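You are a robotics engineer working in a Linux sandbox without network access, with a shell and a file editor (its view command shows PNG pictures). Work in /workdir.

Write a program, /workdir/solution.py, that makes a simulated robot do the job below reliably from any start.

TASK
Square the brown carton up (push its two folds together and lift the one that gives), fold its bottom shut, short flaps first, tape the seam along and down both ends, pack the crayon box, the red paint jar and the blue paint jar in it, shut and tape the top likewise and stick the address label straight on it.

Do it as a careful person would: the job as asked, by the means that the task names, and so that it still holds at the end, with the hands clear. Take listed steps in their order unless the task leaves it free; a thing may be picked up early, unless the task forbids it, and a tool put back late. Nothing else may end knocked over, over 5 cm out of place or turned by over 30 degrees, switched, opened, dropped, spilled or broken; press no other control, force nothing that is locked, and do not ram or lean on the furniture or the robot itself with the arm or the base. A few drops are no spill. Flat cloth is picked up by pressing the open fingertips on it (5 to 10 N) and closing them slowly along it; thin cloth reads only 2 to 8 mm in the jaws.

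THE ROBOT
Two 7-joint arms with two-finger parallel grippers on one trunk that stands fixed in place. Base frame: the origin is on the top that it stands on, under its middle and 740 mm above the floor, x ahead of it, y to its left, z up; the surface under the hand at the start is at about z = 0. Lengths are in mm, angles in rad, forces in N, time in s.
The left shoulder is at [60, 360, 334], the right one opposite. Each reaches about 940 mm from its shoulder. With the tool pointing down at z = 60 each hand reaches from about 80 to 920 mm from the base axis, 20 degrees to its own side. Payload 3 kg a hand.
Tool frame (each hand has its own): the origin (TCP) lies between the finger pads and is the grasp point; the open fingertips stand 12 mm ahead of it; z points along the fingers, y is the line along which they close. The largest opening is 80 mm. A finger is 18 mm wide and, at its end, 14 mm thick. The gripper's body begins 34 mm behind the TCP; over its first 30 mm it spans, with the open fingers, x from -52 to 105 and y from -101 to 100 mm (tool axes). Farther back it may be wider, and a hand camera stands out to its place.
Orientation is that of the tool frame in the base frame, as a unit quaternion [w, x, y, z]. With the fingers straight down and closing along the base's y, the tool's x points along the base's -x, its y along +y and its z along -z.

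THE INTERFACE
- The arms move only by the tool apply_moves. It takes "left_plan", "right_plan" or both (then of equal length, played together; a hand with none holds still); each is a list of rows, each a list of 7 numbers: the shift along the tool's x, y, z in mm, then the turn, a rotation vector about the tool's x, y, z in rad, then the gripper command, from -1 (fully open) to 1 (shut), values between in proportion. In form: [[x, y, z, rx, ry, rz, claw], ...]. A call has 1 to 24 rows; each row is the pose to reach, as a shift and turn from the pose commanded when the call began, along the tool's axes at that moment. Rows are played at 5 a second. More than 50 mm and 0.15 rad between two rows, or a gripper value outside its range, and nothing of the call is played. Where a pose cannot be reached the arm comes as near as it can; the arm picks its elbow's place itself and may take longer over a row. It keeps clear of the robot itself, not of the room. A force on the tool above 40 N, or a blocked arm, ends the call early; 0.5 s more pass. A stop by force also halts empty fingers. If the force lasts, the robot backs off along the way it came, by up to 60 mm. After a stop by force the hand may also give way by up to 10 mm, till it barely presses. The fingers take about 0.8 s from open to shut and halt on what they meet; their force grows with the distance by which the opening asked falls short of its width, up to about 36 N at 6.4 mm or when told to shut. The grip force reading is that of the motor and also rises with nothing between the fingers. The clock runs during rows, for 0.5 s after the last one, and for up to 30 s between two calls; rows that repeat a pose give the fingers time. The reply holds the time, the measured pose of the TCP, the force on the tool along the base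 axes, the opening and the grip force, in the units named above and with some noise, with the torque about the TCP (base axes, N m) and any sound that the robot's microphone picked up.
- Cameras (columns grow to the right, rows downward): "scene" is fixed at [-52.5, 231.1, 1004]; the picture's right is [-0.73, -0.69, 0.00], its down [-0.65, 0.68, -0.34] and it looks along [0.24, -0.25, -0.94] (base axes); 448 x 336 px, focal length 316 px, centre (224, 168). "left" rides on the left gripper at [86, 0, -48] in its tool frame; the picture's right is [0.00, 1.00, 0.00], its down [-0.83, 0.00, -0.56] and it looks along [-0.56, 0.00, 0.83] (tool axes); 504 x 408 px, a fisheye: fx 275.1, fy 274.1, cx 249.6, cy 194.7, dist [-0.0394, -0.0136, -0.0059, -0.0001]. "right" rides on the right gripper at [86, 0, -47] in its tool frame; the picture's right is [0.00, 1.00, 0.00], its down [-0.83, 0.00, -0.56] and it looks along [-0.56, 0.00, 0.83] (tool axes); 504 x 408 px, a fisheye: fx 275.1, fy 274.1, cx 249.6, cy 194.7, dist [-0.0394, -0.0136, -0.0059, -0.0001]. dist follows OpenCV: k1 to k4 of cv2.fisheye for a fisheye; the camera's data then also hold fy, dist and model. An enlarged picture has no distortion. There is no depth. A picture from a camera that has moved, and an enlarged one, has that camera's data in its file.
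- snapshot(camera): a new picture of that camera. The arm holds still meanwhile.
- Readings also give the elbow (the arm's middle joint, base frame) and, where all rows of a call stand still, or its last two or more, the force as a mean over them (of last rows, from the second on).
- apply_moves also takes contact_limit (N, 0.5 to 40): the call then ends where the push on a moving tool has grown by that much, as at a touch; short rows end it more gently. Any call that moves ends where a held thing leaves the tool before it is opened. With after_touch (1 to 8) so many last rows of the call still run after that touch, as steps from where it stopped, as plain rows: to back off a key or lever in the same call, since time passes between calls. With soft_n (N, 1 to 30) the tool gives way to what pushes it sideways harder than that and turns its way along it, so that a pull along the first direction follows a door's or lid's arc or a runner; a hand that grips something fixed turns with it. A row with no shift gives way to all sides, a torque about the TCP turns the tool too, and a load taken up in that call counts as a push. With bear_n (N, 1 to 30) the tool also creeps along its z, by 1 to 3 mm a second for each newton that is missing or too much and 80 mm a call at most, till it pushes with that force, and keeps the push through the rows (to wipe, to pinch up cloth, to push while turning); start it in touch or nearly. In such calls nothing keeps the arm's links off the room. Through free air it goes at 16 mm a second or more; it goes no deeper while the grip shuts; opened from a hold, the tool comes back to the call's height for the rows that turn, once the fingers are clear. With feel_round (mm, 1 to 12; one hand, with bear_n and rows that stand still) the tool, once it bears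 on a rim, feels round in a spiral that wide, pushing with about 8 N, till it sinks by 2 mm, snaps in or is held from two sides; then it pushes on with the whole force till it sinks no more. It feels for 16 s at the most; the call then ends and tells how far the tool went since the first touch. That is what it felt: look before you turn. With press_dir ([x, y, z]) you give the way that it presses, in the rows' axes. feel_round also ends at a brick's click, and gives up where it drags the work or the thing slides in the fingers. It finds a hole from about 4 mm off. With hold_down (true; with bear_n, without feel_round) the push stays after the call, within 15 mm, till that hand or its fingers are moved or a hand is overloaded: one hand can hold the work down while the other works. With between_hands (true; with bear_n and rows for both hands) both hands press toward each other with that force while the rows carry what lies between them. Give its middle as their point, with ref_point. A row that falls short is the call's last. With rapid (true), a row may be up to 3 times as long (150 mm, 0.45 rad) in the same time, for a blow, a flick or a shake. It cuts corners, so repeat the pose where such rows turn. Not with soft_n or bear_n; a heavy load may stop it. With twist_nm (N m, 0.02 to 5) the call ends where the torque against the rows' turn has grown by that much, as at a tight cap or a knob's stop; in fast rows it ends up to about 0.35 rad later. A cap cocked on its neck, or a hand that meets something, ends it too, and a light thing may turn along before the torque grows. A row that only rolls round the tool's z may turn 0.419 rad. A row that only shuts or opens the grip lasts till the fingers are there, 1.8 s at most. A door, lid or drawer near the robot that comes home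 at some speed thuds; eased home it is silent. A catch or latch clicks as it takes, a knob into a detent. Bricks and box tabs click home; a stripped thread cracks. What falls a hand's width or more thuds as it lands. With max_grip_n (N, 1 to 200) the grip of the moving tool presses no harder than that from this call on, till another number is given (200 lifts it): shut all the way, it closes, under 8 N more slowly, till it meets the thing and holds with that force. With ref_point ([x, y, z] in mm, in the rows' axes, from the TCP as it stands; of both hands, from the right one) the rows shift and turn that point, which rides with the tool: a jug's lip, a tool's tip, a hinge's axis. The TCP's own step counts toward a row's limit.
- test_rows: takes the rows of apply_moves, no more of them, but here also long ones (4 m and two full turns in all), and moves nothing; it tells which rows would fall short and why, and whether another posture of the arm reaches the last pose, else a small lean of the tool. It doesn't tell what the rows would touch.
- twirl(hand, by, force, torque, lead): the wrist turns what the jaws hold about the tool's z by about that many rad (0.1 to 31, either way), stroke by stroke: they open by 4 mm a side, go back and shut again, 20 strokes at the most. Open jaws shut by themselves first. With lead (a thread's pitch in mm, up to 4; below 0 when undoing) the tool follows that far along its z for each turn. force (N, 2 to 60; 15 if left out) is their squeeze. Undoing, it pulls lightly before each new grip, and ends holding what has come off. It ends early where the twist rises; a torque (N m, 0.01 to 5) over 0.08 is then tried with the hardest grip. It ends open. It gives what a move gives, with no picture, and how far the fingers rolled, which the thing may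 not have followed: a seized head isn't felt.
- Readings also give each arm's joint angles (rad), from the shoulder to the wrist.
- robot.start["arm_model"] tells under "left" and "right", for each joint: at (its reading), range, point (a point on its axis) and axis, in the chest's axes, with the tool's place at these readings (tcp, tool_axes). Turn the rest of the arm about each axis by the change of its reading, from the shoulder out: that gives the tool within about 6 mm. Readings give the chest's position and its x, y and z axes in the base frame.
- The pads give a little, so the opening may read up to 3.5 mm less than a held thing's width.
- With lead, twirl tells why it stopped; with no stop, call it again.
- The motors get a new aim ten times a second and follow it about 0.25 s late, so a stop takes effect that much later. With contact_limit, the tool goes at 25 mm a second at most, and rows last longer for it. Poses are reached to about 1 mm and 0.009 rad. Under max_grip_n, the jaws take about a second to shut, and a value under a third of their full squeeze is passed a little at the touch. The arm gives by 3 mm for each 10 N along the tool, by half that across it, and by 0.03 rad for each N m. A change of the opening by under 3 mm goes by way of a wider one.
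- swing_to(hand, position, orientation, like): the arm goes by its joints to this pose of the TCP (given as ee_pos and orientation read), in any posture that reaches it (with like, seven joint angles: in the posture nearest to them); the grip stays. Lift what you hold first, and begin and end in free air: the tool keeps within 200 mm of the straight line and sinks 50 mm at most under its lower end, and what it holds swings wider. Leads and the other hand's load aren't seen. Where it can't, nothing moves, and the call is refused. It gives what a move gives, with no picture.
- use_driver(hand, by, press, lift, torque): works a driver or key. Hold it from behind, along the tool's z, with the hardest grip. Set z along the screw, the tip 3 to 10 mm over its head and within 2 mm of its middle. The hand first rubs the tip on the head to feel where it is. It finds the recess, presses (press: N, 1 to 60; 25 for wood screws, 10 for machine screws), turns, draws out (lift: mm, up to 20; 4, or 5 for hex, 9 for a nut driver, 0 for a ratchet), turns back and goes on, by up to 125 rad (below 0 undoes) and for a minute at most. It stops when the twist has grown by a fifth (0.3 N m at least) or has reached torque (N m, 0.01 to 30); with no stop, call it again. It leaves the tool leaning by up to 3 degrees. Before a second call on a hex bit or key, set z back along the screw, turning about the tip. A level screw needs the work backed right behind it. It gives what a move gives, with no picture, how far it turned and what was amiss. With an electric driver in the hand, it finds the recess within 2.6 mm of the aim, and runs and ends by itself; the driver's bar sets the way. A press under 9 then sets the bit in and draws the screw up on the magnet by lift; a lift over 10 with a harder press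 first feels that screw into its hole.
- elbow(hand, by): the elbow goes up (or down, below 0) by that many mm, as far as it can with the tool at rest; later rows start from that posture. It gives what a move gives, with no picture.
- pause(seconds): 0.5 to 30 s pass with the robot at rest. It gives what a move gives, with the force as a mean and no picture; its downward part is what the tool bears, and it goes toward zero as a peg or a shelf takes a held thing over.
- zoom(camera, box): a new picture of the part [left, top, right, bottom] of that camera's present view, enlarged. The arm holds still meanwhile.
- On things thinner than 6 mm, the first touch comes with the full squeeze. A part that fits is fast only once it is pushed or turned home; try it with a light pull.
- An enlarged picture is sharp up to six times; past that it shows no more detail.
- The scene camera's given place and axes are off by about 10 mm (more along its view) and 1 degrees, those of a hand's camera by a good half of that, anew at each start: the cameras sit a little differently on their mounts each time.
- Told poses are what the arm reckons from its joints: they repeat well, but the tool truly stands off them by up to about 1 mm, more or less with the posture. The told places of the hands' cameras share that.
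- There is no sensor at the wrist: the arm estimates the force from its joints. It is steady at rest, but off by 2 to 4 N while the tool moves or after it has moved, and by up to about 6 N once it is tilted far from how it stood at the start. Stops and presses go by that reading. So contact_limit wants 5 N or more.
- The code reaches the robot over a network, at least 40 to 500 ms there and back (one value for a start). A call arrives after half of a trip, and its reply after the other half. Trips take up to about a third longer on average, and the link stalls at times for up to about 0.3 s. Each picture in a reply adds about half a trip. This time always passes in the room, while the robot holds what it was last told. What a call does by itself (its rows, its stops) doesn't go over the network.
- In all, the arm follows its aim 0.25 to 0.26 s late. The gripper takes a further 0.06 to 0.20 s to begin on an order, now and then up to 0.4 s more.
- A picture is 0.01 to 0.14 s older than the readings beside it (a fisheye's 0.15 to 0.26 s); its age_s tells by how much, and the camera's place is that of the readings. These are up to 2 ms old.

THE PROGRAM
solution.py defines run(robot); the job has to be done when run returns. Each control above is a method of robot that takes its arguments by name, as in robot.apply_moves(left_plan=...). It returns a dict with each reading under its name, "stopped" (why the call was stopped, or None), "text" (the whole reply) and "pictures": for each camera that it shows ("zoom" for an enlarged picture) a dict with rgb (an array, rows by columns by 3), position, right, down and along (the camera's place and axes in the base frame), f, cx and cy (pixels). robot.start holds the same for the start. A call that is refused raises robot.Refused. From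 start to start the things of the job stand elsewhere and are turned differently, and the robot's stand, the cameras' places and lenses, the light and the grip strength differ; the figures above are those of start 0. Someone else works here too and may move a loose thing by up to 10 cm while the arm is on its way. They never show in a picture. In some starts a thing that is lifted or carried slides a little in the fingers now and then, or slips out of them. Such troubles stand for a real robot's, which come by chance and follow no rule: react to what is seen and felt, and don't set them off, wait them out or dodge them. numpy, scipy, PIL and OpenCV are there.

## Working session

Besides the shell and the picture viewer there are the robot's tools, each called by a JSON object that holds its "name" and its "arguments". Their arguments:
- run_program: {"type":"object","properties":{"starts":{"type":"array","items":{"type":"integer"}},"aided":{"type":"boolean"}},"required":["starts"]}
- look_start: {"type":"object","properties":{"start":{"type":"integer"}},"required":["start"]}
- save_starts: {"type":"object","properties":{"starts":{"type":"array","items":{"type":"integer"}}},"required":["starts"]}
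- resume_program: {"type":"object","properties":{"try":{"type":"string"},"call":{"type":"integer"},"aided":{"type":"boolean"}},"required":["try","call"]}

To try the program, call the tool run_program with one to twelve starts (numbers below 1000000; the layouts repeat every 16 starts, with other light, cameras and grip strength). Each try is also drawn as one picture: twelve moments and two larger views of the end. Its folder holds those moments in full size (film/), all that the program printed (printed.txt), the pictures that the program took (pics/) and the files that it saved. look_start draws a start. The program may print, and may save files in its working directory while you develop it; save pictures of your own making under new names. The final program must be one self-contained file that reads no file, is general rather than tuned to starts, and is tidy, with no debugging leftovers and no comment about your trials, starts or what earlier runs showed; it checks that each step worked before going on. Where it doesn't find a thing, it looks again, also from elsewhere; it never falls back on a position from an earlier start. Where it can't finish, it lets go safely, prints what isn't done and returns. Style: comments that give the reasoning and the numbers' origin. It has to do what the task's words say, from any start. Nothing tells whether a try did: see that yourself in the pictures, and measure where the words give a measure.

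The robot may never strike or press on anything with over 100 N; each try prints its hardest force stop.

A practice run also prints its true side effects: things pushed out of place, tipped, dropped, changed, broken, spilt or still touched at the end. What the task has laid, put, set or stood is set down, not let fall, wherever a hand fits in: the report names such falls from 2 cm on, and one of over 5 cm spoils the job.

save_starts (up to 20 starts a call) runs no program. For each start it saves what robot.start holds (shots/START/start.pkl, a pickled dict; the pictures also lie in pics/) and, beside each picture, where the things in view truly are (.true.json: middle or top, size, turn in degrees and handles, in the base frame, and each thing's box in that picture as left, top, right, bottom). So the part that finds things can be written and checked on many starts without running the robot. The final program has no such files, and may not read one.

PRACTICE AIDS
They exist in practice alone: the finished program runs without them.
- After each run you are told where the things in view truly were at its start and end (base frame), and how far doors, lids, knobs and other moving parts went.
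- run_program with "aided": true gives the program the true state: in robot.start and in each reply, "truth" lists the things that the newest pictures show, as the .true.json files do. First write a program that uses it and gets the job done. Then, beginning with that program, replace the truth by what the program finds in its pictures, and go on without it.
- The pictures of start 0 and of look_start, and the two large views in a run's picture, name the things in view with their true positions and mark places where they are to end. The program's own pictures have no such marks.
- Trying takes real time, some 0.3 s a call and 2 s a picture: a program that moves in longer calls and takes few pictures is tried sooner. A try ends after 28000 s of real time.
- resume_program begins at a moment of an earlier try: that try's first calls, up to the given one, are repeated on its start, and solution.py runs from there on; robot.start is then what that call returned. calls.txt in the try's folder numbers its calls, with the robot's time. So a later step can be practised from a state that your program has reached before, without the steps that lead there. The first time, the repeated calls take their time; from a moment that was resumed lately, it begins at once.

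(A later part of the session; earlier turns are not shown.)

```bash
cd /workdir && cat src/g_carton.py
```

```text
# ------------------------------------------------------------------ work on the carton
# The places are those at which both arms can do a step within their joints' ranges. At the last
# two the carton stands with its seam (its x) toward the left hand.

SQUARING_PLACE = flat_pose(478, -250, -90 * DEG)
TAPING_PLACE = flat_pose(460, -145, 112 * DEG)
PACKING_PLACE = flat_pose(420, -212, 114 * DEG)
END = {"left": 1, "right": -1}      # each hand's end of the seam


def squaring_grip(angle, squeeze):
    """Both tools, in the flat carton's frame, when it has opened by `angle` degrees and each hand
    aims `squeeze` mm beyond its fold. The short wall that gives turns about its lower crease; from
    72 degrees on it stays and the other fold rises, or the carton would topple.
    A flat finger would lock the two layers together, so each hand leans and meets its fold with
    the fingertips' edge alone, at the crease's height."""
    wall = np.interp(angle, [0, 40, 80], [0, 40, 72])
    crease = vec(30, 0, 4)
    left = crease + turn(Y, (angle - wall) * DEG) @ vec(-200, 0, 0)
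    right = crease + turn(Y, -wall * DEG) @ vec(140, 0, 0)
    inward = unit(right - left) * squeeze
    opened = np.interp(angle, [8, 30], [0, 1])      # then the tips lie outside and under the creases
    left_lean = np.interp(angle, [40, 80], [10, 24])
    right_lean = np.interp(angle, [8, 40, 80, 140], [18, 0, 0, 48])
    return {"left": placed(down(np.pi, left_lean * DEG), (-9, 0, TIP), left + inward + opened * vec(-3, 0, -1)),
            "right": placed(down(np.pi, -right_lean * DEG), (9, 0, TIP), right - inward + opened * vec(3, 0, -4))}


def flap_paths(hand, kind, first, last):
    """Ways for a fingertip to push a flap from one angle to another (degrees), from the middle of
    the walls. Fingers cling to card, so the tip rolls on the flap at a fixed distance from the
    crease. Short flaps are pushed with one finger of the open hand, which can reach into the
    carton; long ones with the shut hand, leaning toward its own end to leave room for the other."""
    way, long = np.sign(last - first), kind == "long"
    radius, roll = ((60, 6) if way > 0 else (52, 0)) if long else ((48, 20) if way > 0 else (52, 20))
    crease = pose(R=turn(Z, (1 - END[hand] + long) * np.pi / 2)) @ pose(HINGE[kind])
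    paths = []
    for camera in (1, -1):
        R = turn(Y, roll * DEG) @ turn(X, long * 21 * DEG) @ axes(-Z, x=camera * Y)
        R = R if long else turn(Z, -camera * 15 * DEG) @ R
        inner = -np.sign(R[0, 1])
        corners = np.array([(x, inner * y, TIP) for x in (-9, 9) for y in ((-14, 14) if long else (40, 54))]) @ R.T
        flank = R @ vec(0, 0.32 * inner * (way if long else way > 0), -1)    # a finger's back tapers
        flank /= norm(flank[::2])
        path, before, r = [], None, radius
        for a in np.linspace(first, last, 1 + round(abs(last - first) / 8)) * DEG:
            along, facing = vec(-np.sin(a), 0, np.cos(a)), way * vec(np.cos(a), 0, np.sin(a))
            corner = corners[np.argmin(corners @ facing)]
            if flank @ facing > 0:      # the tip lies on the flap, else the flap's edge on the finger
                r += 0 if before is None else along @ (corner - before)
                touch = r * along
            else:
                touch = FLAP * along - (FLAP - r) * flank
            p, before = touch + 2 * facing - corner, corner
            p[1] = -20 * long - corners[:, 1].mean()
            path.append(crease @ pose(p, R))
        paths.append(path)
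    return paths


class CartonWork(Eyes):
    """Squares the carton, turns it and folds its flaps."""

    def __init__(self, robot):
        super().__init__(robot)
        self.carton = Carton(quarters=1, walls=2)       # flat, x toward the fold that gives

    def crowding(self, poses, shapes=None):
        """By how much the carton at these poses comes closer than 15 mm to the other things."""
        points = [p for shape in shapes or self.carton.marked for p, _ in shape.edges(12)]
        others = [thing for thing in self.things if thing is not self.carton] + self.frame[:3]
        return sum(max(0, 15 - min(other.distance(at(T, points)).min() for other in others)) for T in poses)

    # -------------------------------------------------------------- squaring

    def draw_out(self):
        """Slide the flat carton to where both hands reach its folds, under two pressed fingertips."""
        def lane(T):
            goals = [moved(SQUARING_PLACE, Y * d) for d in (0, 15, -15, 30, -30, 45)]
            lanes = [[T, moved(G, X * part * (T[0, 3] - G[0, 3])), G] for G in goals for part in (0, 0.3, 0.6, 0.85)]
            return min(lanes, key=lambda way: self.crowding(densify(way, 20, 0.1)))

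        def paths(T):
            presses = [pose((-110, y, 9 + TIP), down(a * DEG)) for y, a in ((45, 90), (60, 135), (60, 45))]
            return [[moved(T @ P, Z * 110)] + [moved(W @ P, Z * 10) for W in lane(T)] for P in presses]

        for _ in range(4):
            self.grip("left", 80)
            path = self.reach_for(self.carton, "left", paths, fingers=False)
            goal = lane(self.carton.T)[-1]
            off, askew = gap(self.carton.T, goal)
            if off < 20 and askew < 5 * DEG:
                return
            self.move("left", path[1])
            if self.touch("left", -Z * 22):
                self.follow(left=[self.arm["left"].aim], dwell=4, bear_n=10)
                sunk = Z * (self.arm["left"].aim - path[1])[2, 3]
                self.follow(left=[moved(T, sunk) for T in path[2:]], speed=90, spin=0.4, bear_n=10)
                self.carton.T = goal
            self.shift("left", Z * 110)
        raise Failed("the flat carton would not slide to the place for squaring")

    def open_carton(self, left_lift, right_lift):
        """Push the folds together and lift the one that gives; tells whether the carton opened.
        The lifts (mm) vary where the fingertips meet the folds."""
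        def apart(T, hand, mm, up):
            return moved(T @ squaring_grip(2, -mm)[hand], Z * up)

        def paths(T):
            return {h: [[apart(T, h, 8, 110), apart(T, h, 8, 2)]
                        + [T @ squaring_grip(a, 0)[h] for a in (40, 80, 110, 132)]] for h in OTHER}

        def lead(*stages, speed=50):
            steps = [s for a, b in zip(stages, stages[1:]) for s in np.linspace(a, b, 4)[1:]]
            return self.follow(speed=speed, **{h: [moved(T @ squaring_grip(*s)[h], Z * lift[h]) for s in steps]
                                               for h in OTHER})

        for hand in OTHER:
            self.grip(hand, 50)
        self.approach(self.carton, paths, fingers=False, least=-5)
        T, lift = self.carton.T, {"left": left_lift, "right": right_lift}
        # The edges must meet the creases within a millimetre, so each hand feels for the table.
        self.move_both(left=[apart(T, "left", 8, 4)], right=[apart(T, "right", 8, 1.5)], speed=70)
        for hand, arm in self.arm.items():
            if not self.touch(hand, -Z * 12, speed=5):
                raise Failed("the table was not felt beside the carton")
            lift[hand] += np.clip(at(arm.T, [(9, 0, TIP), (-9, 0, TIP)])[:, 2].min(), -2, 2)
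            log("table", hand, at(arm.T, [(9, 0, TIP), (-9, 0, TIP)])[:, 2].min(), arm.force)  #DEV
        lead((2, -8), (2, -8), (2, -3), speed=20)
        for arm in self.arm.values():
            arm.aim = moved(arm.aim, Z * (arm.T - arm.aim)[2, 3])
        stopped = lead((2, -3), (2, 12))
        log("edges", at(inv(T) @ self.arm["left"].T, (-9, 0, TIP)), at(inv(T) @ self.arm["right"].T, (9, 0, TIP)), self.arm["left"].force - self.arm["right"].force)  #DEV
        stopped = stopped or lead((2, 12), (8, 12), (14, 10), (20, 8), (28, 6))
        # Opened by 28 degrees the folds are 330 mm apart; lifted as one plank they stay 340.
        span = norm(at(self.arm["left"].T, (-9, 0, TIP)) - at(self.arm["right"].T, (9, 0, TIP)))
        log("span", span, self.arm["left"].force - self.arm["right"].force)  #DEV
        if MOCK: span = 330  #DEV
        if stopped or not 326 < span < 335:
            self.follow(right=[apart(T, "right", 4, 2)], left=[apart(T, "left", 4, 2)], speed=40)
            self.move_both(**{h: [apart(T, h, 12, 4), apart(T, h, 12, 110)] for h in OTHER})
            return False
        # The creases spring back by about 55 degrees, less when held for a while; they stop at 135.
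        stopped = lead((28, 6), (40, 6), (60, 3), (80, 2), (110, 2), (130, 2))
        self.rest(20)
        if stopped or lead((130, 2), (120, 0), (100, -1), (84, -2)):
            raise Failed("the carton stuck while it was squared")
        self.move_both(left=[moved(self.arm["left"].aim, T[:3, :3] @ d) for d in ((-6, 0, -22), (-45, 0, 0))],
                       right=[moved(self.arm["right"].aim, T[:3, :3] @ d) for d in ((50, 0, 0), (80, 0, 20))], speed=40)
        self.carton.T = T @ flat_pose(-55, 0, np.pi)
        self.carton.reshape(quarters=-1, walls=77)      # the short flaps will press it wholly square
        return True

    def square(self):
        for lifts in ((-0.2, 0), (0.3, 0.5), (-0.2, -0.8), (-0.6, 0.8), (0.6, 0), (0, 1.5)):
            self.draw_out()
            if self.open_carton(*lifts):
                return
        raise Failed("the carton would not open")

    # -------------------------------------------------------------- carrying and turning

    def lifting_paths(self, T, goal, rolled_height=None, leans=(35, 22)):
        """Ways for the hands to press the end walls between their open fingers and take the carton
        from T to the goal; given the height of its middle afterward, with a quarter turn about the
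        seam. The hands then begin leaning against that turn and end leaning with it."""
        A = T @ pose(Z * self.carton.height)
        if rolled_height is None:
            B, lifted = goal @ pose(Z * self.carton.height), self.carton.height + 8
            holds = [(lean, 0, vec(0, 0, 10)) for lean in leans]
        else:
            B, lifted = goal @ pose(Z * rolled_height, turn(X, np.pi / 2)), 152     # flap tips swing at 140
            # Off the walls' middle, where the hands would else come too near the table.
            spot = {ON_FLAPS: vec(0, 0, 20), HALF_WIDE: vec(0, 0, 0), SHUT: vec(0, 15, 15)}[rolled_height]
            holds = [(45, back, spot) for back in (38, 46, 55)]
        way = [between(A, B, s) for s in np.linspace(0, 1, 7)]
        way = [A] + [moved(K, Z * (lifted - K[2, 3])) for K in way] + [B]

        def path(end, lean, back, spot):
            R = turn(X, -back * DEG) @ down((1 - end) * np.pi / 2, lean * DEG)
            wall = pose(end * HALF_LONG * X, turn(Y, (self.carton.shape["walls"] - 90) * DEG))
            off, near, pressing, freed = (wall @ placed(R, (-9, 0, TIP), spot + end * d * X)
                                          for d in (45, 9, -4.5, 4))    # 4.5 mm too deep: about 10 N
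            return [A @ off, A @ near] + [K @ pressing for K in way] + [B @ freed, B @ off]

        return {hand: [path(END[hand], *hold) for hold in holds] for hand in OTHER}

    def carry(self, goal, rolled_height=None):
        for hand in OTHER:
            self.grip(hand, 60)
        paths = self.approach(self.carton, lambda T: self.lifting_paths(T, goal, rolled_height))

        def lead(part, **how):
            self.move_both(**{hand: paths[hand][part] for hand in OTHER}, **how)
            return (self.arm["left"].force - self.arm["right"].force) @ self.carton.T[:3, 0] / 2

        idle = lead(slice(1, 2))
        squeeze = lead(slice(2, 3), speed=25) - idle
        log("squeeze", squeeze)  #DEV
        if squeeze < 3 and not MOCK:  #DEV
            raise Failed("the hands did not get hold of the carton")  #DEV
        lead(slice(3, -3), speed=90, spin=0.5)
        lead(slice(-3, None), speed=55)
        self.carton.T = goal

    def best_place(self, places, shapes, carries):
        """The first of the places at which these shapes are clear of the other things and the
        carries(place) leave the arms 8 mm to spare; else the one that comes nearest to that."""
        rated = []
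        for place in places:
            spare = 8 - self.crowding([place], shapes)
            for carry, hand in itertools.product(carries(place), OTHER):
                if spare > max((r[0] for r in rated), default=-99):
                    ways = self.choices(hand, self.lifting_paths(*carry)[hand], -99, skip=[self.carton], other=False)
                    spare = min(spare, ways[0].margin if ways else -99)
            rated.append((spare, place))
            log("place", place[:2, 3], yaw_of(place) / DEG, spare)  #DEV
            if spare == 8:
                break
        return max(rated, key=lambda r: r[0])[1]

    def bring_to_taping(self, rolled_height=None):
        places = [moved(TAPING_PLACE, vec(x, y, 0)) for x, y in ((0, 0), (15, 0), (15, -15), (30, -10), (30, -30))]
        self.carry(self.best_place(places, Carton().marked, lambda T: [(self.carton.T, T, rolled_height)]),
                   rolled_height)
        self.carton.reshape(quarters=0)

    def turn_over(self):
        """Two quarter turns, to a place with room for the spread flaps."""
        def rolls(place):
            halfway = between(self.carton.T, place, 0.9)
            return [(self.carton.T, halfway, HALF_WIDE), (halfway, place, SHUT)]

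        places = [moved(PACKING_PLACE, vec(x, y, 0)) for y in (0, -30, -60, -90) for x in (0, 30)]
        first, second = rolls(self.best_place(places, Carton(lower=90, short=-130, long=-100).marked, rolls))
        self.carry(*first[1:])
        self.carton.reshape(quarters=-1, short=0, long=0, lower=90)
        self.carry(*second[1:])
        self.carton.reshape(quarters=0)

    # -------------------------------------------------------------- flaps

    def fold(self, kind, last, stays, hold=0, **limit):
        """Push both flaps of a kind to the angle `last` and hold them there for some seconds, after
        which they spring back to about `stays`. Tells whether they went all the way."""
        way = np.sign(last - self.carton.shape[kind])
        first = self.carton.shape[kind] - 14 * way

        def paths(T):
            C = T @ pose(Z * self.carton.height)
            return {h: [[moved(C @ path[0], Z * 80)] + [C @ P for P in path]
                        for path in flap_paths(h, kind, first, last)] for h in OTHER}

        for hand in OTHER:
            self.grip(hand, 0 if kind == "long" else 80)
        chosen = self.approach(self.carton, paths)
        self.move_both(**{h: chosen[h][:2] for h in OTHER}, speed=80)
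        stopped = self.follow(**{h: chosen[h][2:] for h in OTHER}, speed=50, **limit)
        log("fold", kind, last, stopped, self.arm["left"].force, self.arm["right"].force); dev_state(self)  #DEV
        if hold and not stopped:
            self.rest(hold)
        # Back along the same arc till the flaps have let go of the fingers, then up.
        angles = np.linspace(first, last, len(chosen["left"]) - 1)
        here = np.argmin([gap(P, self.arm["left"].T)[0] for P in chosen["left"][1:]])
        free = 0 if stopped else np.abs(angles - (stays - 35 * way)).argmin()
        self.move_both(**{h: chosen[h][1:][free:here + 1][::-1] + [moved(chosen[h][1 + free], Z * 80)]
                          for h in OTHER}, speed=90)
        if not stopped:
            self.carton.reshape(walls=90, **{kind: stays})
        return not stopped

    def spread_flaps(self):
        """Fold the top flaps outward: upright, they would keep the hand from reaching the floor."""
        if not (self.fold("short", -152, -80) and self.fold("long", -118, -51)):
            raise Failed("the top flaps would not fold outward")

    def shut_flaps(self, depth, hold):
        """The short flaps are creased far into the carton, so that they spring back to level and
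        no further; if one stands any higher, the long flaps catch on its edge."""
        for _ in range(3):
            self.fold("short", depth, 90, hold, contact_limit=25)
            if self.fold("long", 94, 47, 12, contact_limit=18):
                return
            self.carton.reshape(short=75, long=max(self.carton.shape["long"], -20))
            depth, hold = min(depth + 6, 164), 25
        raise Failed("the long flaps catch on the short ones")
```

```bash
cd /workdir && cat src/h_tape.py src/i_job.py
```

```text
# ------------------------------------------------------------------ taping

GUN_GRIP = pose((-42, -19, 31), turn(Y, -30 * DEG) @ axes(-Z, x=X))     # next to the gun's centre of mass
GUN_BALLS = np.array([(x, -19, 29, 18) for x in (-140, -110, -80)]
                     + [(*(vec(37, 8, 28) + 30 * level(k * np.pi / 3)), 34) for k in range(6)]
                     + [(105, -30, 28, 28), (137, -45, 15, 19), (137, -45, 40, 19)])
HANDLE = 22.0       # its width in the jaws

# The roller's way: along the seam and above the top (mm), and how far the gun's nose points down
# (degrees). Tape sticks only where the roller, 11 mm in radius, presses with some 6 N, so the way
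# runs as far inside the carton as the arm gives at that force: 6.5 mm on the walls, 3.5 on the
# top. It rounds the corners in the air, where the roller would catch. The gun turns as it goes, so
# that only the roller touches; turned back at the end, its blade meets the wall and cuts.
TO_NEAR_WALL = [(-175, 60, 50), (-160, -43, 50), (-120, -43, 50)]
NEAR_WALL = [(-108, -43, 50), (-108, -3, 50), (-110, 7, 50), (-106, 13, 55), (-99, 13, 72)]
TOP_BEGIN = [(-95, 8, 76), (-68, 8, 85), (-40, 8, 88)]
TOP_REST = [(0, 7, 120), (60, 6, 130), (98, 6, 130), (110, 8, 130), (118, 6, 142), (120, -8, 155)]
FAR_WALL = [(108, -8, 155), (108, -50, 155)]
CUT = [(109, -50, 140), (110, -50, 134), (112, -50, 130), (113, -50, 127), (114, -50, 124)]
AWAY = [(135, -43, 130), (170, -18, 140), (170, 60, 130)]


def carried(balls, grip):
    """Spheres of a thing's frame, in the frame of the tool that holds it at `grip`."""
    return np.column_stack([at(inv(grip), balls[:, :3]), balls[:, 3]])


def closing_path(camera):
    """From the middle of the top: the open hand comes down astride the two long flaps, which stand
    half open, and shuts as it sinks, so that each finger stays 60 mm from its flap's crease."""
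    R = turn(Y, 15 * DEG) @ axes(-Z, x=camera * X)
    path = []
    for a in vec(45, 55, 65, 75, 85, 90) * DEG:
        inward, up = 60 * np.sin(a) - 4 * np.cos(a), 60 * np.cos(a) + 4 * np.sin(a) - 2
        path.append((placed(R, (9 * camera, 0, TIP), (60, 0, up)), 2 * (70 - inward)))
    first, (last, shut) = path[0][0], path[-1]
    return [(moved(first, Z * 90), 80), (first, 80)] + path + [(moved(last, -Z * 6), shut)]


class TapeWork(CartonWork):
    """Tapes the carton's upper seam: the right hand leads the gun, the left holds the carton."""

    def __init__(self, robot):
        super().__init__(robot)
        self.gun, self.gun_home = tape_gun(), None

    def top(self, T=None):
        return (self.carton.T if T is None else T) @ pose(Z * (self.carton.height + SHUT))

    @staticmethod
    def gun_paths(T):
        """The gun lies so close to the arm's foot that the hand has to come in from farther out."""
        G = T @ GUN_GRIP
        return [[moved(G, d), moved(G, Z * 45), G] for d in ((60, -60, 100), (100, -30, 100), (30, -100, 100))]

    def take_gun(self):
        self.grip("right", 46)
        path = self.reach_for(self.gun, "right", self.gun_paths, least=-5, fingers=False)
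        if self.gun_home is None:
            self.gun_home = self.gun.T
        self.move("right", *path[1:], speed=70)
        self.take("right", self.gun, HANDLE, carried(GUN_BALLS, GUN_GRIP))
        self.move("right", *path[1::-1], speed=70)

    def put_gun(self, place):
        paths = self.gun_paths(moved(place, Z * 1.5))       # the gun sags by that much in the grip
        path = paths[self.travel("right", *paths, least=-5, fingers=False, load=NO_LOAD)]
        self.move("right", *path[1:], speed=50)
        self.let_go("right", 46, place)
        self.move("right", *path[1::-1])
        self.find(self.gun, ["right"])

    def lay_tape(self):
        """Lay one strip with the gun in hand; tells whether it was heard to unroll and cut properly."""
        arm, roller = self.arm["right"], at(inv(GUN_GRIP), ROLLER)

        def poses(way, offset=(0, 0, 0)):
            return [self.top() @ placed(turn(Y, a * DEG) @ axes(Y, x=X), ROLLER, vec(s, 0, z) + offset) @ GUN_GRIP
                    for s, z, a in way]

        def press(way, inward, depth):
            """Begin a way, and give the offset to it at which the arm gives by `depth`."""
            offset = np.zeros(3)
            for _ in range(5):
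                self.move("right", *poses(way[:1], offset), speed=30)
                missing = depth - (at(arm.aim, roller) - at(arm.T, roller)) @ self.carton.T[:3, :3] @ inward
                log("press", way[0], offset, missing, arm.force @ self.carton.T[:3, :3], arm.width)  #DEV
                if MOCK: return offset  #DEV
                if abs(missing) < 1.2:
                    return offset
                offset = offset + inward * np.clip(missing, -4, 4)
            raise Failed("the roller did not meet the carton")

        def roll(way, offset):
            self.heard = []
            self.move("right", *poses(way, offset), speed=40)
            log("rolled", way[-1], at(inv(self.top()) @ arm.T, roller), arm.force @ self.carton.T[:3, :3], self.heard)  #DEV
            return "rip" in self.heard and "snap" not in self.heard

        first, second = TO_NEAR_WALL + NEAR_WALL + TOP_BEGIN, TOP_REST + FAR_WALL + CUT + AWAY
        beside = {"skip": [self.carton], "other": False}
        self.grip("left", 80)
        self.travel("right", poses(first + second), **beside)
        closing = self.reach_for(self.carton, "left", lambda T: [[(self.top(T) @ P, w) for P, w in closing_path(c)]
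                                                                 for c in (1, -1)],
                                 extra=[self.swept("right", poses(first))], **beside)
        dev_held(self, "right")  #DEV
        self.move("left", *closing[:2], speed=90)
        self.move("left", *closing[2:], speed=40)
        log("holding", self.arm["left"].force)  #DEV
        self.move("right", *poses(TO_NEAR_WALL), speed=100)
        sound = [roll(NEAR_WALL, press(NEAR_WALL, X, 6.5))]
        offset = press(TOP_BEGIN, -Z, 3.5)
        sound.append(roll(TOP_BEGIN, offset))
        # This much tape holds the flaps, so the left hand can clear the seam and hold the top's edge.
        edge = self.top() @ placed(down(-np.pi / 2, 36 * DEG), (9, 0, TIP), (10, -65, 0))
        self.move("left", moved(self.arm["left"].aim, Z * 30), (moved(edge, Z * 30), 70))
        self.travel("left", [moved(edge, Z * 30), edge], extra=[self.swept("right", poses(second))], **beside)
        self.move("left", moved(edge, -Z * 4), speed=30)
        log("holding", self.arm["left"].force)  #DEV
        sound.append(roll(TOP_REST, offset))
        offset = press(FAR_WALL, -X, 6.5)
        sound.append(roll(FAR_WALL, offset))
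        self.heard = []
        for P in poses(CUT, offset):
            if "snap" not in self.heard:
                self.move("right", P, speed=30)
        sound.append("snap" in self.heard)
        self.move("right", *poses(AWAY), speed=70)
        self.shift("left", Z * 60 - self.carton.T[:3, 1] * 40)
        dev_held(self, "right")  #DEV
        return all(sound)

    def tape_shows(self):
        """Whether orange tape is seen all along the seam and 40 mm down both ends: each hand looks
        at its own end, and compares the middle of the seam with the bare card to both sides."""
        across = vec(-48, -42, -12, 0, 12, 42, 48)
        shares = []
        for hand, end in END.items():
            wall = self.top() @ pose(end * HALF_LONG * X, turn(Y, np.pi / 2))
            for view in self.look(hand, at(self.top(), (end * 230, 30, 190)), at(self.top(), (end * 70, 0, 0))):
                for points in (grid(wall, np.arange(8, 41, 4), across), grid(self.top(), end * np.arange(0, 97, 4), across)):
                    tint = view.colour(points, view.tinted(ORANGE))
                    step = tint[2:5].mean(0) - np.median(tint[[0, 1, 5, 6]])
                    shares.append(np.mean(step > 0.5))
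                    log("tape", hand, step.round(1).tolist())  #DEV
        if MOCK: return True  #DEV
        return len(shares) == 4 and min(shares) > 0.8

    def tape(self, gun_place=None):
        """Tape the seam, with a second strip if need be, and put the gun at a place or back home.
        Glare can hide tape from the camera, so a strip that sounded right is trusted as well."""
        for _ in range(2):
            self.park("left")
            self.take_gun()
            sounded = self.lay_tape()
            self.put_gun(self.gun_home if gun_place is None else gun_place)
            self.carton.reshape(long=90)
            if self.tape_shows() or sounded:
                return
        raise Failed("the tape did not stick all along the seam")


# ------------------------------------------------------------------ packing, the label, and the whole job

# Where the cameras first look from, at what, and how they are turned. The views overlap and are
# turned differently, as calibrate needs.
STATIONS = {"left": [((380, 230, 360), (300, 150, 0), 90), ((330, 120, 420), (380, -40, 0), 200),
                     ((280, 20, 380), (240, 0, 0), 150), ((295, 210, 345), (150, 140, 0), 60)],
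            "right": [((300, -250, 400), (180, -260, 0), 90), ((320, -430, 420), (380, -330, 0), 20),
                      ((330, -560, 380), (200, -500, 0), 120), ((380, -600, 380), (330, -560, 0), 170)]}
LEAFLET_ASIDE = flat_pose(510, -820, -90 * DEG)     # the table is bare at its far right
GUN_ASIDE = flat_pose(250, -550, 10 * DEG)          # within easy reach, out of the carton's way
FLOOR = 8.0                                         # of the carton: two layers of card

# How an item is held and stowed. The hand is too long for the carton, so it goes in rolled toward
# one end and leaning over one side, and stands the item on its lower edge. The short flaps will
# sweep through both ends of the carton: the low box may lie there, the jars must keep to the middle.
#   width, height: the item's; pinch: where the fingertips come, in the item's frame;
#   turns: how the hand may stand to it; slot: its middle's pose in the carton just before it is let go.
Stowage = collections.namedtuple("Stowage", "width height pinch turns slot")
BOX_STOWAGE = Stowage(52, 22, (0, 30, 9), (0, 180), pose((-32, 5, 36), turn(Y, 22 * DEG) @ turn(X, 10 * DEG)))
JAR_STOWAGES = [Stowage(48, 40, (0, 3, 23), range(0, 360, 45),
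                        pose((12, 29 * side, 39.5), turn(Z, (90 - 61 * side) * DEG) @ turn(Y, -12 * side * DEG)))
                for side in (1, -1)]

LABEL_BALLS = np.array([(x, y, -2, 12) for x in (-35, 0, 35) for y in (-22, 0, 22)], float)
PINCH = -33.0       # the fingertips' x on the label: the less of its glue they touch, the better


def label_grip(pitch, swing, x=PINCH, z=0.0):
    """The tool in the label's frame: one finger above, one below. The wrist can't point level, so
    the fingers point down by `pitch` degrees; `swing` turns them about their closing line."""
    return placed(turn(Y, pitch * DEG) @ turn(Z, swing * DEG) @ axes(X, x=Y), (0, 0, TIP), (x, 0, z))


class Job(TapeWork):

    def __init__(self, robot):
        super().__init__(robot)
        self.leaflet, self.board, self.label = leaflet(), goods_board(), label()
        self.feeder = Thing("label feeder", None, [FEEDER])
        self.items = dict(zip([crayon_box(), jar("red paint jar", RED), jar("blue paint jar", BLUE)],
                              [BOX_STOWAGE] + JAR_STOWAGES))
        self.leaflet_home = None

    def survey(self):
        """Calibrate both hand cameras and find everything, each thing in its part of the table.
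        Till then the arms stay above the height of whatever may stand there."""
        known = self.room
        self.room = known + [Block((430, -450, 0), (722, 110, 275)), Block((-100, -700, 0), (722, 400, 130))]
        self.follow(**{h: [moved(arm.aim, Z * max(0, 350 - arm.aim[2, 3]))] for h, arm in self.arm.items()})
        views = {hand: self.calibrate(hand, STATIONS[hand]) for hand in ("right", "left")}

        def locate(thing, hands, x, y, z, yaw, reach, spin):
            thing.T = flat_pose(x, y, yaw * DEG, z)
            if not self.spot(thing, [view for hand in hands for view in views[hand]], reach, spin):
                self.search(thing, hands, reach + 60, min(spin + 30, 90))
            self.things.append(thing)

        locate(self.leaflet, ["right", "left"], 510, -165, 0, -90, 150, 30)
        locate(self.carton, ["right", "left"], 150, -200, 0, -90, 180, 50)
        locate(self.gun, ["right"], 170, -540, 0, 10, 160, 60)
        locate(self.label, ["left"], 30, 160, 75, 0, 110, 50)
        for item in self.items:
            locate(item, ["left"], 310, 120, BOARD_TOP, 0, 230, 90)
        locate(self.board, ["left"], *np.mean([item.T[:2, 3] for item in self.items], 0), 0, 0, 80, 90)
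        self.feeder.T = self.label.T
        self.things.append(self.feeder)
        self.room = known
        self.park("left")

    # -------------------------------------------------------------- the leaflet

    def move_leaflet(self, goal):
        """Pinch the leaflet's upper edge and carry it just above the table. The hand first stops in
        front of that edge, from where its camera sees the face."""
        def way_in(camera):
            edge, R = LEAFLET_FACE @ pose((0, 1, 293)), turn(Y, -35 * camera * DEG) @ axes(-Z, x=camera * X)
            return [edge @ pose(R=turn(X, a * DEG) @ R) @ pose(-Z * d) for a, d in ((45, 110), (12, 45), (0, 0))]

        def paths(T):
            return [[T @ P for P in way_in(c)] + [goal @ P for P in way_in(c)[::-1]] for c in (1, -1)]

        for _ in range(3):
            self.grip("right", 50)
            path = self.reach_for(self.leaflet, "right", paths)
            if self.leaflet_home is None:
                self.leaflet_home = self.leaflet.T
            self.move("right", *path[1:3], speed=90)
            self.take("right", self.leaflet, 3.5)
            self.move("right", moved(path[2], Z * 4), moved(path[3], Z * 4), path[3])
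            self.let_go("right", 50, goal)
            self.move("right", *path[4:])
            self.find(self.leaflet, ["right"])
            off, askew = gap(self.leaflet.T, goal)
            if off < 25 and askew < 12 * DEG:
                return
        raise Failed("the leaflet did not stay where it was put")

    def clear_place(self):
        """Take the carton toward the robot, off the leaflet's place."""
        home = leaflet()
        home.T = self.leaflet_home
        self.things.append(home)
        places = [min((flat_pose(x, y, a * DEG) for x in range(340, 229, -10)), key=lambda T: self.crowding([T]))
                  for y in (-130, -160, -100, -190, -70) for a in (100, 115)]
        places = [T for T in places if home.distance(at(T @ inv(self.carton.T), self.carton.edges(12)[0])).min() > 10]
        self.things.remove(home)
        self.carry(self.best_place(places, self.carton.marked, lambda T: [(self.carton.T, T)]))

    # -------------------------------------------------------------- packing

    def is_packed(self, item):
        return (np.abs(at(inv(self.carton.T), item.T[:3, 3])[:2]) < (HALF_LONG - 20, HALF_WIDE - 20)).all()

    def pack(self, item):
        how = self.items[item]
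        grip = placed(turn(X, 22 * DEG) @ axes(-Z, x=Y), (0, 0, TIP), how.pinch)
        balls = np.array([(0, y, 26, 26) for y in (-how.pinch[1], how.pinch[1])], float)

        def stowing(T):
            end = T @ how.slot @ pose(-Z * how.height / 2) @ grip
            return [[moved(end, Z * 150), moved(end, Z * 60), end]]

        def picking(T):
            grips = [T @ pose(R=turn(Z, a * DEG)) @ grip for a in how.turns]
            return [[moved(G, Z * 90), G, moved(G, Z * 70)] + stowing(self.carton.T)[0] for G in grips]

        for _ in range(6):
            self.grip("left", 72)
            path = self.reach_for(item, "left", picking, skip=[item, self.board, self.carton], least=-3)
            try:
                self.move("left", *path[:2], speed=80)
                self.take("left", item, how.width, carried(balls, grip))
                self.move("left", path[2], speed=100)
                self.move("left", moved(between(path[2], path[3], 0.4), Z * 0.6 * (path[3] - path[2])[2, 3]), path[3])
                self.find(self.carton, ["left"])
                dev_held(self, "left")  #DEV
                above, inside, end = stowing(self.carton.T)[0]
                self.move("left", above, inside)
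                self.touch("left", -Z * 66, speed=20)
            except Slipped:
                self.recover("left")
            else:
                resting = self.carton.T @ how.slot
                self.let_go("left", how.width + 8, flat_pose(*resting[:2, 3], yaw_of(resting), FLOOR))
                self.move("left", above, speed=100)
                self.find(item, ["left"])
            log("item at", at(inv(self.carton.T), item.T[:3, 3]))  #DEV
            if self.is_packed(item):
                self.things.remove(item)
                return
        raise Failed(f"the {item.name} would not stay in the fingers")

    def recover(self, hand):
        """Find what has slipped from a hand, somewhere below it."""
        arm = self.arm[hand]
        thing, T = arm.held, arm.T @ inv(arm.held_at)
        self.let_go(hand, 80, flat_pose(*T[:2, 3], yaw_of(T), BOARD_TOP / 2))
        self.rest(2)
        self.find(thing, [hand])

    # -------------------------------------------------------------- the label

    def stick_label(self):
        """Peel the label off its feeder and stick it on the near long flap, along the seam."""
        peel = ((-75, 60), (-55, 0), (PINCH, 0), (-31, 15), (-22, 40), (-5, 70), (20, 110))
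        # Its free end is set on the carton first; then it is bent down as the hand sinks.
        lay = ((-10, 95), (-10, 62), (-20, 50), (-25.5, 40), (-29, 30), (-30.5, 24))
        withdraw = ((-39, 30), (-65, 34), (-105, 70))
        holds = list(itertools.product((38, 44), (25, 10, -10)))

        def place(T):
            return self.top(T) @ flat_pose(0, HALF_WIDE / 2, np.pi)

        def finger(x, z, y=0):
            return place(self.carton.T) @ placed(down(0, 25 * DEG), (9, 0, TIP), (x, y, z))

        for hand in OTHER:
            self.grip(hand, 24)
        self.park("right")
        path = self.reach_for(self.label, "left", lambda T: [[T @ label_grip(*hold, *p) for p in peel] for hold in holds],
                              skip=[self.label, self.feeder])
        swing = min(holds, key=lambda hold: gap(self.label.T @ label_grip(*hold), path[2])[1])[1]
        self.move("left", *path[:3], speed=50)
        self.take("left", self.label, 0.3, carried(LABEL_BALLS, label_grip(0, swing)))
        self.move("left", *path[3:], speed=40)
        dev_held(self, "left")  #DEV

        def laying(steps):
            return [place(self.carton.T) @ label_grip(45, swing, *p) for p in steps]

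        self.travel("left", laying(((-60, 130),) + lay), load=NO_LOAD, least=-5, fingers=False)
        self.reach_for(self.carton, "right", lambda T: [[finger(110, 90), finger(30, 30), finger(30, 0)]])
        self.move("left", *laying(lay[:1]))
        dev_held(self, "left")  #DEV
        self.move("left", *laying(lay[1:]), speed=30)
        self.move("right", finger(30, 30), finger(30, 6), speed=80)
        self.move("right", finger(30, -3), speed=20)
        self.let_go("left", 12, place(self.carton.T))
        self.things.remove(self.label)
        self.move("left", *laying(withdraw[:2]), speed=20)
        self.move("left", *laying(withdraw[2:]))
        self.move("right", finger(30, 15))
        self.park("left")
        for x in (38, 12, -14, -40):
            self.move("right", *[finger(x, z, y) for y in (-8, 8) for z in (8, 2, -3, 8)], speed=50)
        self.move("right", finger(50, 80))
        if not self.spot(self.label, [self.view("right")], 30, 20):
            raise Failed("the label is not seen on the carton")
        log("label", gap(self.label.T, place(self.carton.T)))  #DEV
        if gap(self.label.T, place(self.carton.T))[1] > 6 * DEG:
            raise Failed("the label sticks askew")

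    # -------------------------------------------------------------- the order of the work

    def steps(self):
        steps = [("finding the things", self.survey),
                 ("making room", lambda: self.move_leaflet(LEAFLET_ASIDE)),
                 ("squaring the carton", self.square),
                 ("standing it bottom up", lambda: self.bring_to_taping(ON_FLAPS)),
                 ("folding the bottom shut", lambda: self.shut_flaps(156, 3)),
                 ("taping the bottom", lambda: self.tape(GUN_ASIDE)),
                 ("turning the carton over", self.turn_over),
                 ("spreading the top flaps", self.spread_flaps),
                 ("parking", lambda: self.park("right"))]
        steps += [(f"packing the {item.name}", lambda item=item: self.pack(item)) for item in self.items]
        return steps + [("folding the top shut", lambda: self.shut_flaps(160, 15)),
                        ("bringing it to the taping place", self.bring_to_taping),
                        ("taping the top", self.tape),
                        ("sticking on the label", self.stick_label),
                        ("clearing the leaflet's place", self.clear_place),
                        ("parking", lambda: self.park("left")),
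                        ("putting the leaflet back", lambda: self.move_leaflet(self.leaflet_home))]
```

```bash
cd /workdir && cat src/dev.py t/full.py build.py lg.py ed.py m.sh; python3 lg.py 053_start10 1 135 160
```

```text
import pickle, json, os, time, traceback
np.set_printoptions(precision=2, suppress=True, linewidth=200)
_LOG = open('log.txt', 'a') if '/runs/' in os.getcwd() else None
_CALLS = [0]
def _fmt(x):
    if isinstance(x, np.ndarray):
        return '[' + ' '.join(_fmt(v) for v in x) + ']'
    if isinstance(x, (float, np.floating)):
        return f'{x:.1f}' if abs(x) >= 10 else f'{x:.2f}'
    if isinstance(x, (list, tuple)): return '(' + ' '.join(_fmt(v) for v in x) + ')'
    return str(x).split('; the commanded')[0].replace('the force on the tool changed by as much as was asked','touch')
def log(*a, level=1):
    s = f'#{_CALLS[0]} ' + ' '.join(_fmt(x) for x in a)
    if _LOG: _LOG.write(('  ' if level > 1 else '') + s + '\n'); _LOG.flush()
    elif level < 2: print(s)
class Spy:
    """dev wrapper: counts calls, keeps truth, logs sounds"""
    def __init__(s, robot):
        s._r = robot; s.start = robot.start; s.Refused = robot.Refused; s.truth = {}
        s._take(robot.start)
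    def _take(s, r):
        jars = []
        for t in r.get('truth') or []:
            t = dict(t); t.pop('box', None); t['call'] = _CALLS[0]
            if t['name'] == 'paint jar': jars.append(t)
            s.truth[t['name']] = t
        if jars: s.truth['jars'] = jars
    def __getattr__(s, n):
        f = getattr(s._r, n)
        def g(**k):
            r = f(**k)
            if n != 'test_rows': _CALLS[0] += 1
            s._take(r)
            for line in r.get('text', '').split('\n'):
                if line and n != 'test_rows' and not line.startswith(('t:', 'stopped', 'stops so far', 'left_', 'right_', 'chest', 'left joints', 'right joints', 'pictures')): log('TEXT', line[:300], level=2 if n in ('zoom', 'snapshot') else 1)
            return r
        return g
MOCK = False
import sys, types
TRUE = {'carton': 'brown carton', 'leaflet': 'carton leaflet', 'tape gun': 'red tape gun', 'label': 'address label', 'goods board': 'goods board', 'crayon box': 'crayon box'}
def dev_dump(name, obj):
    if not _LOG: return
    g = globals(); mod = types.ModuleType('lib'); mod.__dict__.update({k: v for k, v in g.items() if not k.startswith('__')}); sys.modules['lib'] = mod
    for v in list(g.values()):
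        if isinstance(v, type) and v.__name__ in ('Block', 'Post', 'Balls', 'Thing', 'Carton', 'View', 'Tint', 'Stowage'): v.__module__ = 'lib'
    try: pickle.dump(obj, open(name + '.pkl', 'wb'))
    except Exception as e: log('dump failed', e)
def dev_truth(m, thing, T):
    tr = m.robot.truth
    if 'jar' in thing.name:
        return min(tr.get('jars', []), key=lambda t: norm(t['centre'] - T[:3, 3]), default=None)
    return tr.get(TRUE[thing.name])
def dev_spot(m, thing, views, reach, spin, T, support):
    t = dev_truth(m, thing, T); flat = thing.name == 'carton' and thing.shape['walls'] < 10
    if MOCK:
        T = thing.T
        if m.feeder.T is None:
            if 'jar' in thing.name and 'jars' in m.robot.truth: t = m.robot.truth['jars'][-('red' in thing.name)]
            if t: T = flat_pose(*t['centre'][:2], (t['yaw'] + 90 * (thing.name in ('label', 'crayon box'))) * DEG, T[2, 3]) @ pose(X * 70 * flat)
        return T, 1.0
    err = ''
    if t and t['call'] >= _CALLS[0] - 3 or t and m.feeder.T is None:
        e = at(inv(T), t['centre']) + X * 70 * flat
        if thing.name == 'carton' and not flat:
            e[0] -= 70 * np.cos(thing.shape['walls'] * DEG)
            if abs(e[1]) > 40: e[1] -= (2 + 70 * np.sin(thing.shape['walls'] * DEG)) * np.sign(e[1])
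        err = ('ERR', e[:2], wrap(t['yaw'] - yaw_of(T) / DEG, 90), 'z', t['centre'][2], 'tilt', t['tilt'])
    log('spot', thing.name, reach, 'sup', float(support), T[:2, 3], yaw_of(T) / DEG, 'moved', gap(T, thing.T)[0], *err)
    if m.feeder.T is not None or support < 0.7:
        dev_dump(f'spot{_CALLS[0]}_{thing.name[:3]}{reach}', (thing, views, [o for o in m.things if o is not thing], reach, spin, T, t if err else None))
    if LENIENT and (norm(err[1]) < 8 if err else support > 0.2): support = 1.0
    return T, support
LENIENT = True
def dev_state(m):
    if not m.robot.truth or MOCK: return
    r = m.robot.snapshot(camera='scene'); s = []
    for t in r.get('truth') or []:
        n = t['name']
        if n.startswith('brown carton') and 'now' in t: s.append(n[13:].replace(' flap', '').replace('bottom', 'B').replace('top', 'T') + f"={t['now']:.0f}")
    log('STATE', ' '.join(sorted(s)))
def dev_held(m, hand):
    if not m.robot.truth or MOCK: return
    a = m.arm[hand]; v = m.view(hand); T = a.T @ inv(a.held_at); t = dev_truth(m, a.held, T)
    if t and t['call'] == _CALLS[0]: log('held', a.held.name, at(inv(T), t['centre']), t['yaw'], t['tilt'], 'w', a.width)
    dev_dump(f'held{_CALLS[0]}', (a.held, v, T, t))
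KEEP = 'things carton gun leaflet board label feeder items leaflet_home gun_home fix room'.split()
def dev_run(robot, first=0, last=99, state=None):
    job = Job(Spy(robot)) if not state else None
    if state:
        st = pickle.loads(state)
        robot.start.setdefault('pictures', {})
        spy = Spy(robot); spy.start = dict(robot.start, pictures={h: spy.snapshot(camera=h)['pictures'][h] for h in OTHER})
        job = Job(spy); job.__dict__.update(st)
    t0 = time.time()
    try:
        for k, (name, step) in list(enumerate(job.steps()))[first:last + 1]:
            log('STEP', k, name, 'clock', getattr(job, 'clock', 0), 'real', round(time.time() - t0), 'cpu', round(time.process_time()))
            dev_dump(f'step{k}', {n: getattr(job, n) for n in KEEP})
            step()
            if k == 0 and _LOG: json.dump(job.robot.truth, open('truth.json', 'w'))
        log('DONE', job.clock, 'real', round(time.time() - t0), 'cpu', round(time.process_time()))
        dev_dump(f'step{k + 1}', {n: getattr(job, n) for n in KEEP})
    except Exception:
        log('CRASH', traceback.format_exc()[-700:])
def dev_why(m, hand, track, skip=(), extra=(), other=True, **tool):
    arm = m.arm[hand]; P, r = arm.chain.balls(track, arm.on_tool(**tool)); out = {}
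    out['self'] = (norm(P[:, 17:, None] - P[:, None, :8]) - r[17:, None] - r[:8]).min(2)
    P, r = P[:, 6:], r[6:]; out['table'] = P[..., 2] - r
    for n, group in (('frame', m.frame), ('room', m.room), ('extra', extra), ('other', [m.arm[OTHER[hand]].as_obstacle()] * other)):
        for k, s in enumerate(group): out[n + str(k)] = s.distance(P) - r
    for t in m.things:
        if t not in skip: out[t.name] = t.distance(P) - r
    out['joint'] = 100 * np.minimum(track - arm.chain.low, arm.chain.high - track)
    n = min(out, key=lambda n: out[n].min())
    return f'{n}@{tuple(map(int, np.unravel_index(out[n].argmin(), out[n].shape)))}/{len(track)}'
def run(robot): dev_run(robot)
import sys,glob,re
# build.py test.py  -> dev solution ; build.py final -> tidy solution
parts=[open(f).read() for f in sorted(glob.glob('/workdir/src/[a-z]_*.py'))]
body=''.join(parts)
if sys.argv[1]=='final':
    body=''.join(l for l in body.splitlines(True) if '#DEV' not in l).rstrip()+'\n'
    open('/workdir/solution.py','w').write(body)
else:
    dev=open('/workdir/src/dev.py').read()
    open('/workdir/lib.py','w').write(body+dev)
    open('/workdir/solution.py','w').write(body+dev+''.join(open(f).read() for f in sys.argv[1:]))
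compile(open('/workdir/solution.py').read(),'solution.py','exec')
import sys,re,glob
# lg.py RUNPREFIX [level]: compact log; level 0 = only oddities
lv=int(sys.argv[2]) if len(sys.argv)>2 else 0
lo,hi=(int(sys.argv[3]),int(sys.argv[4])) if len(sys.argv)>4 else (0,9999)
for d in sorted(glob.glob(f'runs/{sys.argv[1]}' + ('' if 'start' in sys.argv[1] else '*'))):
    print('==',d); prev=None; step=''; n=0
    for l in open(d+'/log.txt').read().splitlines():
        if l.startswith('  ') and lv<2: continue
        m=re.match(r'\s*#(\d+) (.*)',l)
        if m: n=int(m[1])
        if not lo<=n<=hi: continue
        b=m[2] if m else l
        if b.startswith('STEP'):
            step=b.split()[1]
            if not lv: continue
        if not lv:
            if b.startswith('spot'):
                sup=float(re.search(r'sup (\S+)',b)[1]); e=re.search(r'ERR \[(\S+) (\S+)\] (\S+)',b); mv=float(re.search(r'moved (\S+)',b)[1])
                if sup>0.58 and (mv<12 or step in '0 1 18'.split()) and (not e or abs(float(e[1]))+abs(float(e[2]))<4.5 and (abs(float(e[3]))<2.5 or 'jar' in b)): continue
            elif re.match(r'calibrated|take|table|edges|span|squeeze|holding|press|rolled|held|tape (left|right)|TEXT heard: (rip|snap)|STATE|fold.*None|item at',b) and not 'thud' in b: continue
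            elif b.startswith('rows') and b.endswith('touch') : continue
            elif b.startswith('swing') and b.endswith('None') and float(b.split()[-2])<0.35: continue
            elif b.startswith('place') and b.endswith(' 8'): continue
            elif b.startswith('choices') and re.search(r'\((\d+) ',b): continue
        b=re.sub(r' (\w+ [BT]=-?0\b|\w+ wall=(89|90|91))','',b); b=b.replace(' tilt 0','').replace('stopped in ','')
        if b!=prev: print(f'{n} s{step}',b[:230])
        prev=b
def sub(p,a,b,n=1):
    import glob; f=glob.glob('/workdir/src/'+p+'*')[0] if len(p)>1 else glob.glob('/workdir/src/'+p+'_*')[0]
    s=open(f).read(); assert a in s,(p,a); open(f,'w').write(s.replace(a,b) if n==0 else s.replace(a,b,n))
#!/bin/bash
# m.sh starts... : mock, show only warnings
printf '%s\n' "$@" | OMP_NUM_THREADS=1 xargs -P2 -I{} sh -c "python3 mock.py {} > v/mock{}.txt 2>&1"
for s in "$@"; do echo "== $s"; grep -e choices -e " place " -e "Failed:" -e Error -e DONE -e 'no look' -e STEP v/mock$s.txt | awk '/STEP/{st=$3;next}{$1="s" st; print}' | sed -E 's/choices (left|right) [0-9]+ /\1 /' | uniq | cut -c1-120 | tr '\n' ';'; echo; done
== runs/053_start10
139 s spot carton 16 sup 0.39 [459.2 -150.5] 105.9 moved 3.02 ERR [4.99 -1.42] 0.13 z 119.0 tilt 90
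140 s held tape gun [0.26 -2.28 28.2] 111.0 90 w 22.0
142 s holding [1.40 -0.60 6.60]
144 s TEXT heard: rip
144 s press (-108 -43 50) [0.00 0.00 0.00] 1.79 [-7.04 1.58 -2.40] 22.0
145 s press (-108 -43 50) [1.79 0.00 0.00] 0.63 [-10.3 1.47 -2.30] 22.0
146 s TEXT heard: rip
146 s rolled (-99 13 72) [-97.1 0.25 12.6] [-2.37 2.65 -2.20] (rip)
147 s TEXT heard: rip
147 s press (-95 8 76) [0.00 0.00 0.00] 0.04 [-3.83 0.78 3.40] 22.0
148 s TEXT heard: rip, rip
148 s rolled (-40 8 88) [-38.7 -1.43 11.4] [-4.04 1.15 6.10] (rip rip)
149 s choices left 227 (4 extra0@(1, 5)/2)
152 s holding [-2.70 1.10 6.80]
153 s TEXT right hand out of reach, approached as far as the arm can: row 3 (row 3: joint 3, 6 at its end (1 is at the shoulder); short by 7.0 mm and 0.035 rad)
153 s CRASH N_ASIDE)),
153 s <run_path>.Failed: a move was stopped (the arm fell short)
153 s 
```

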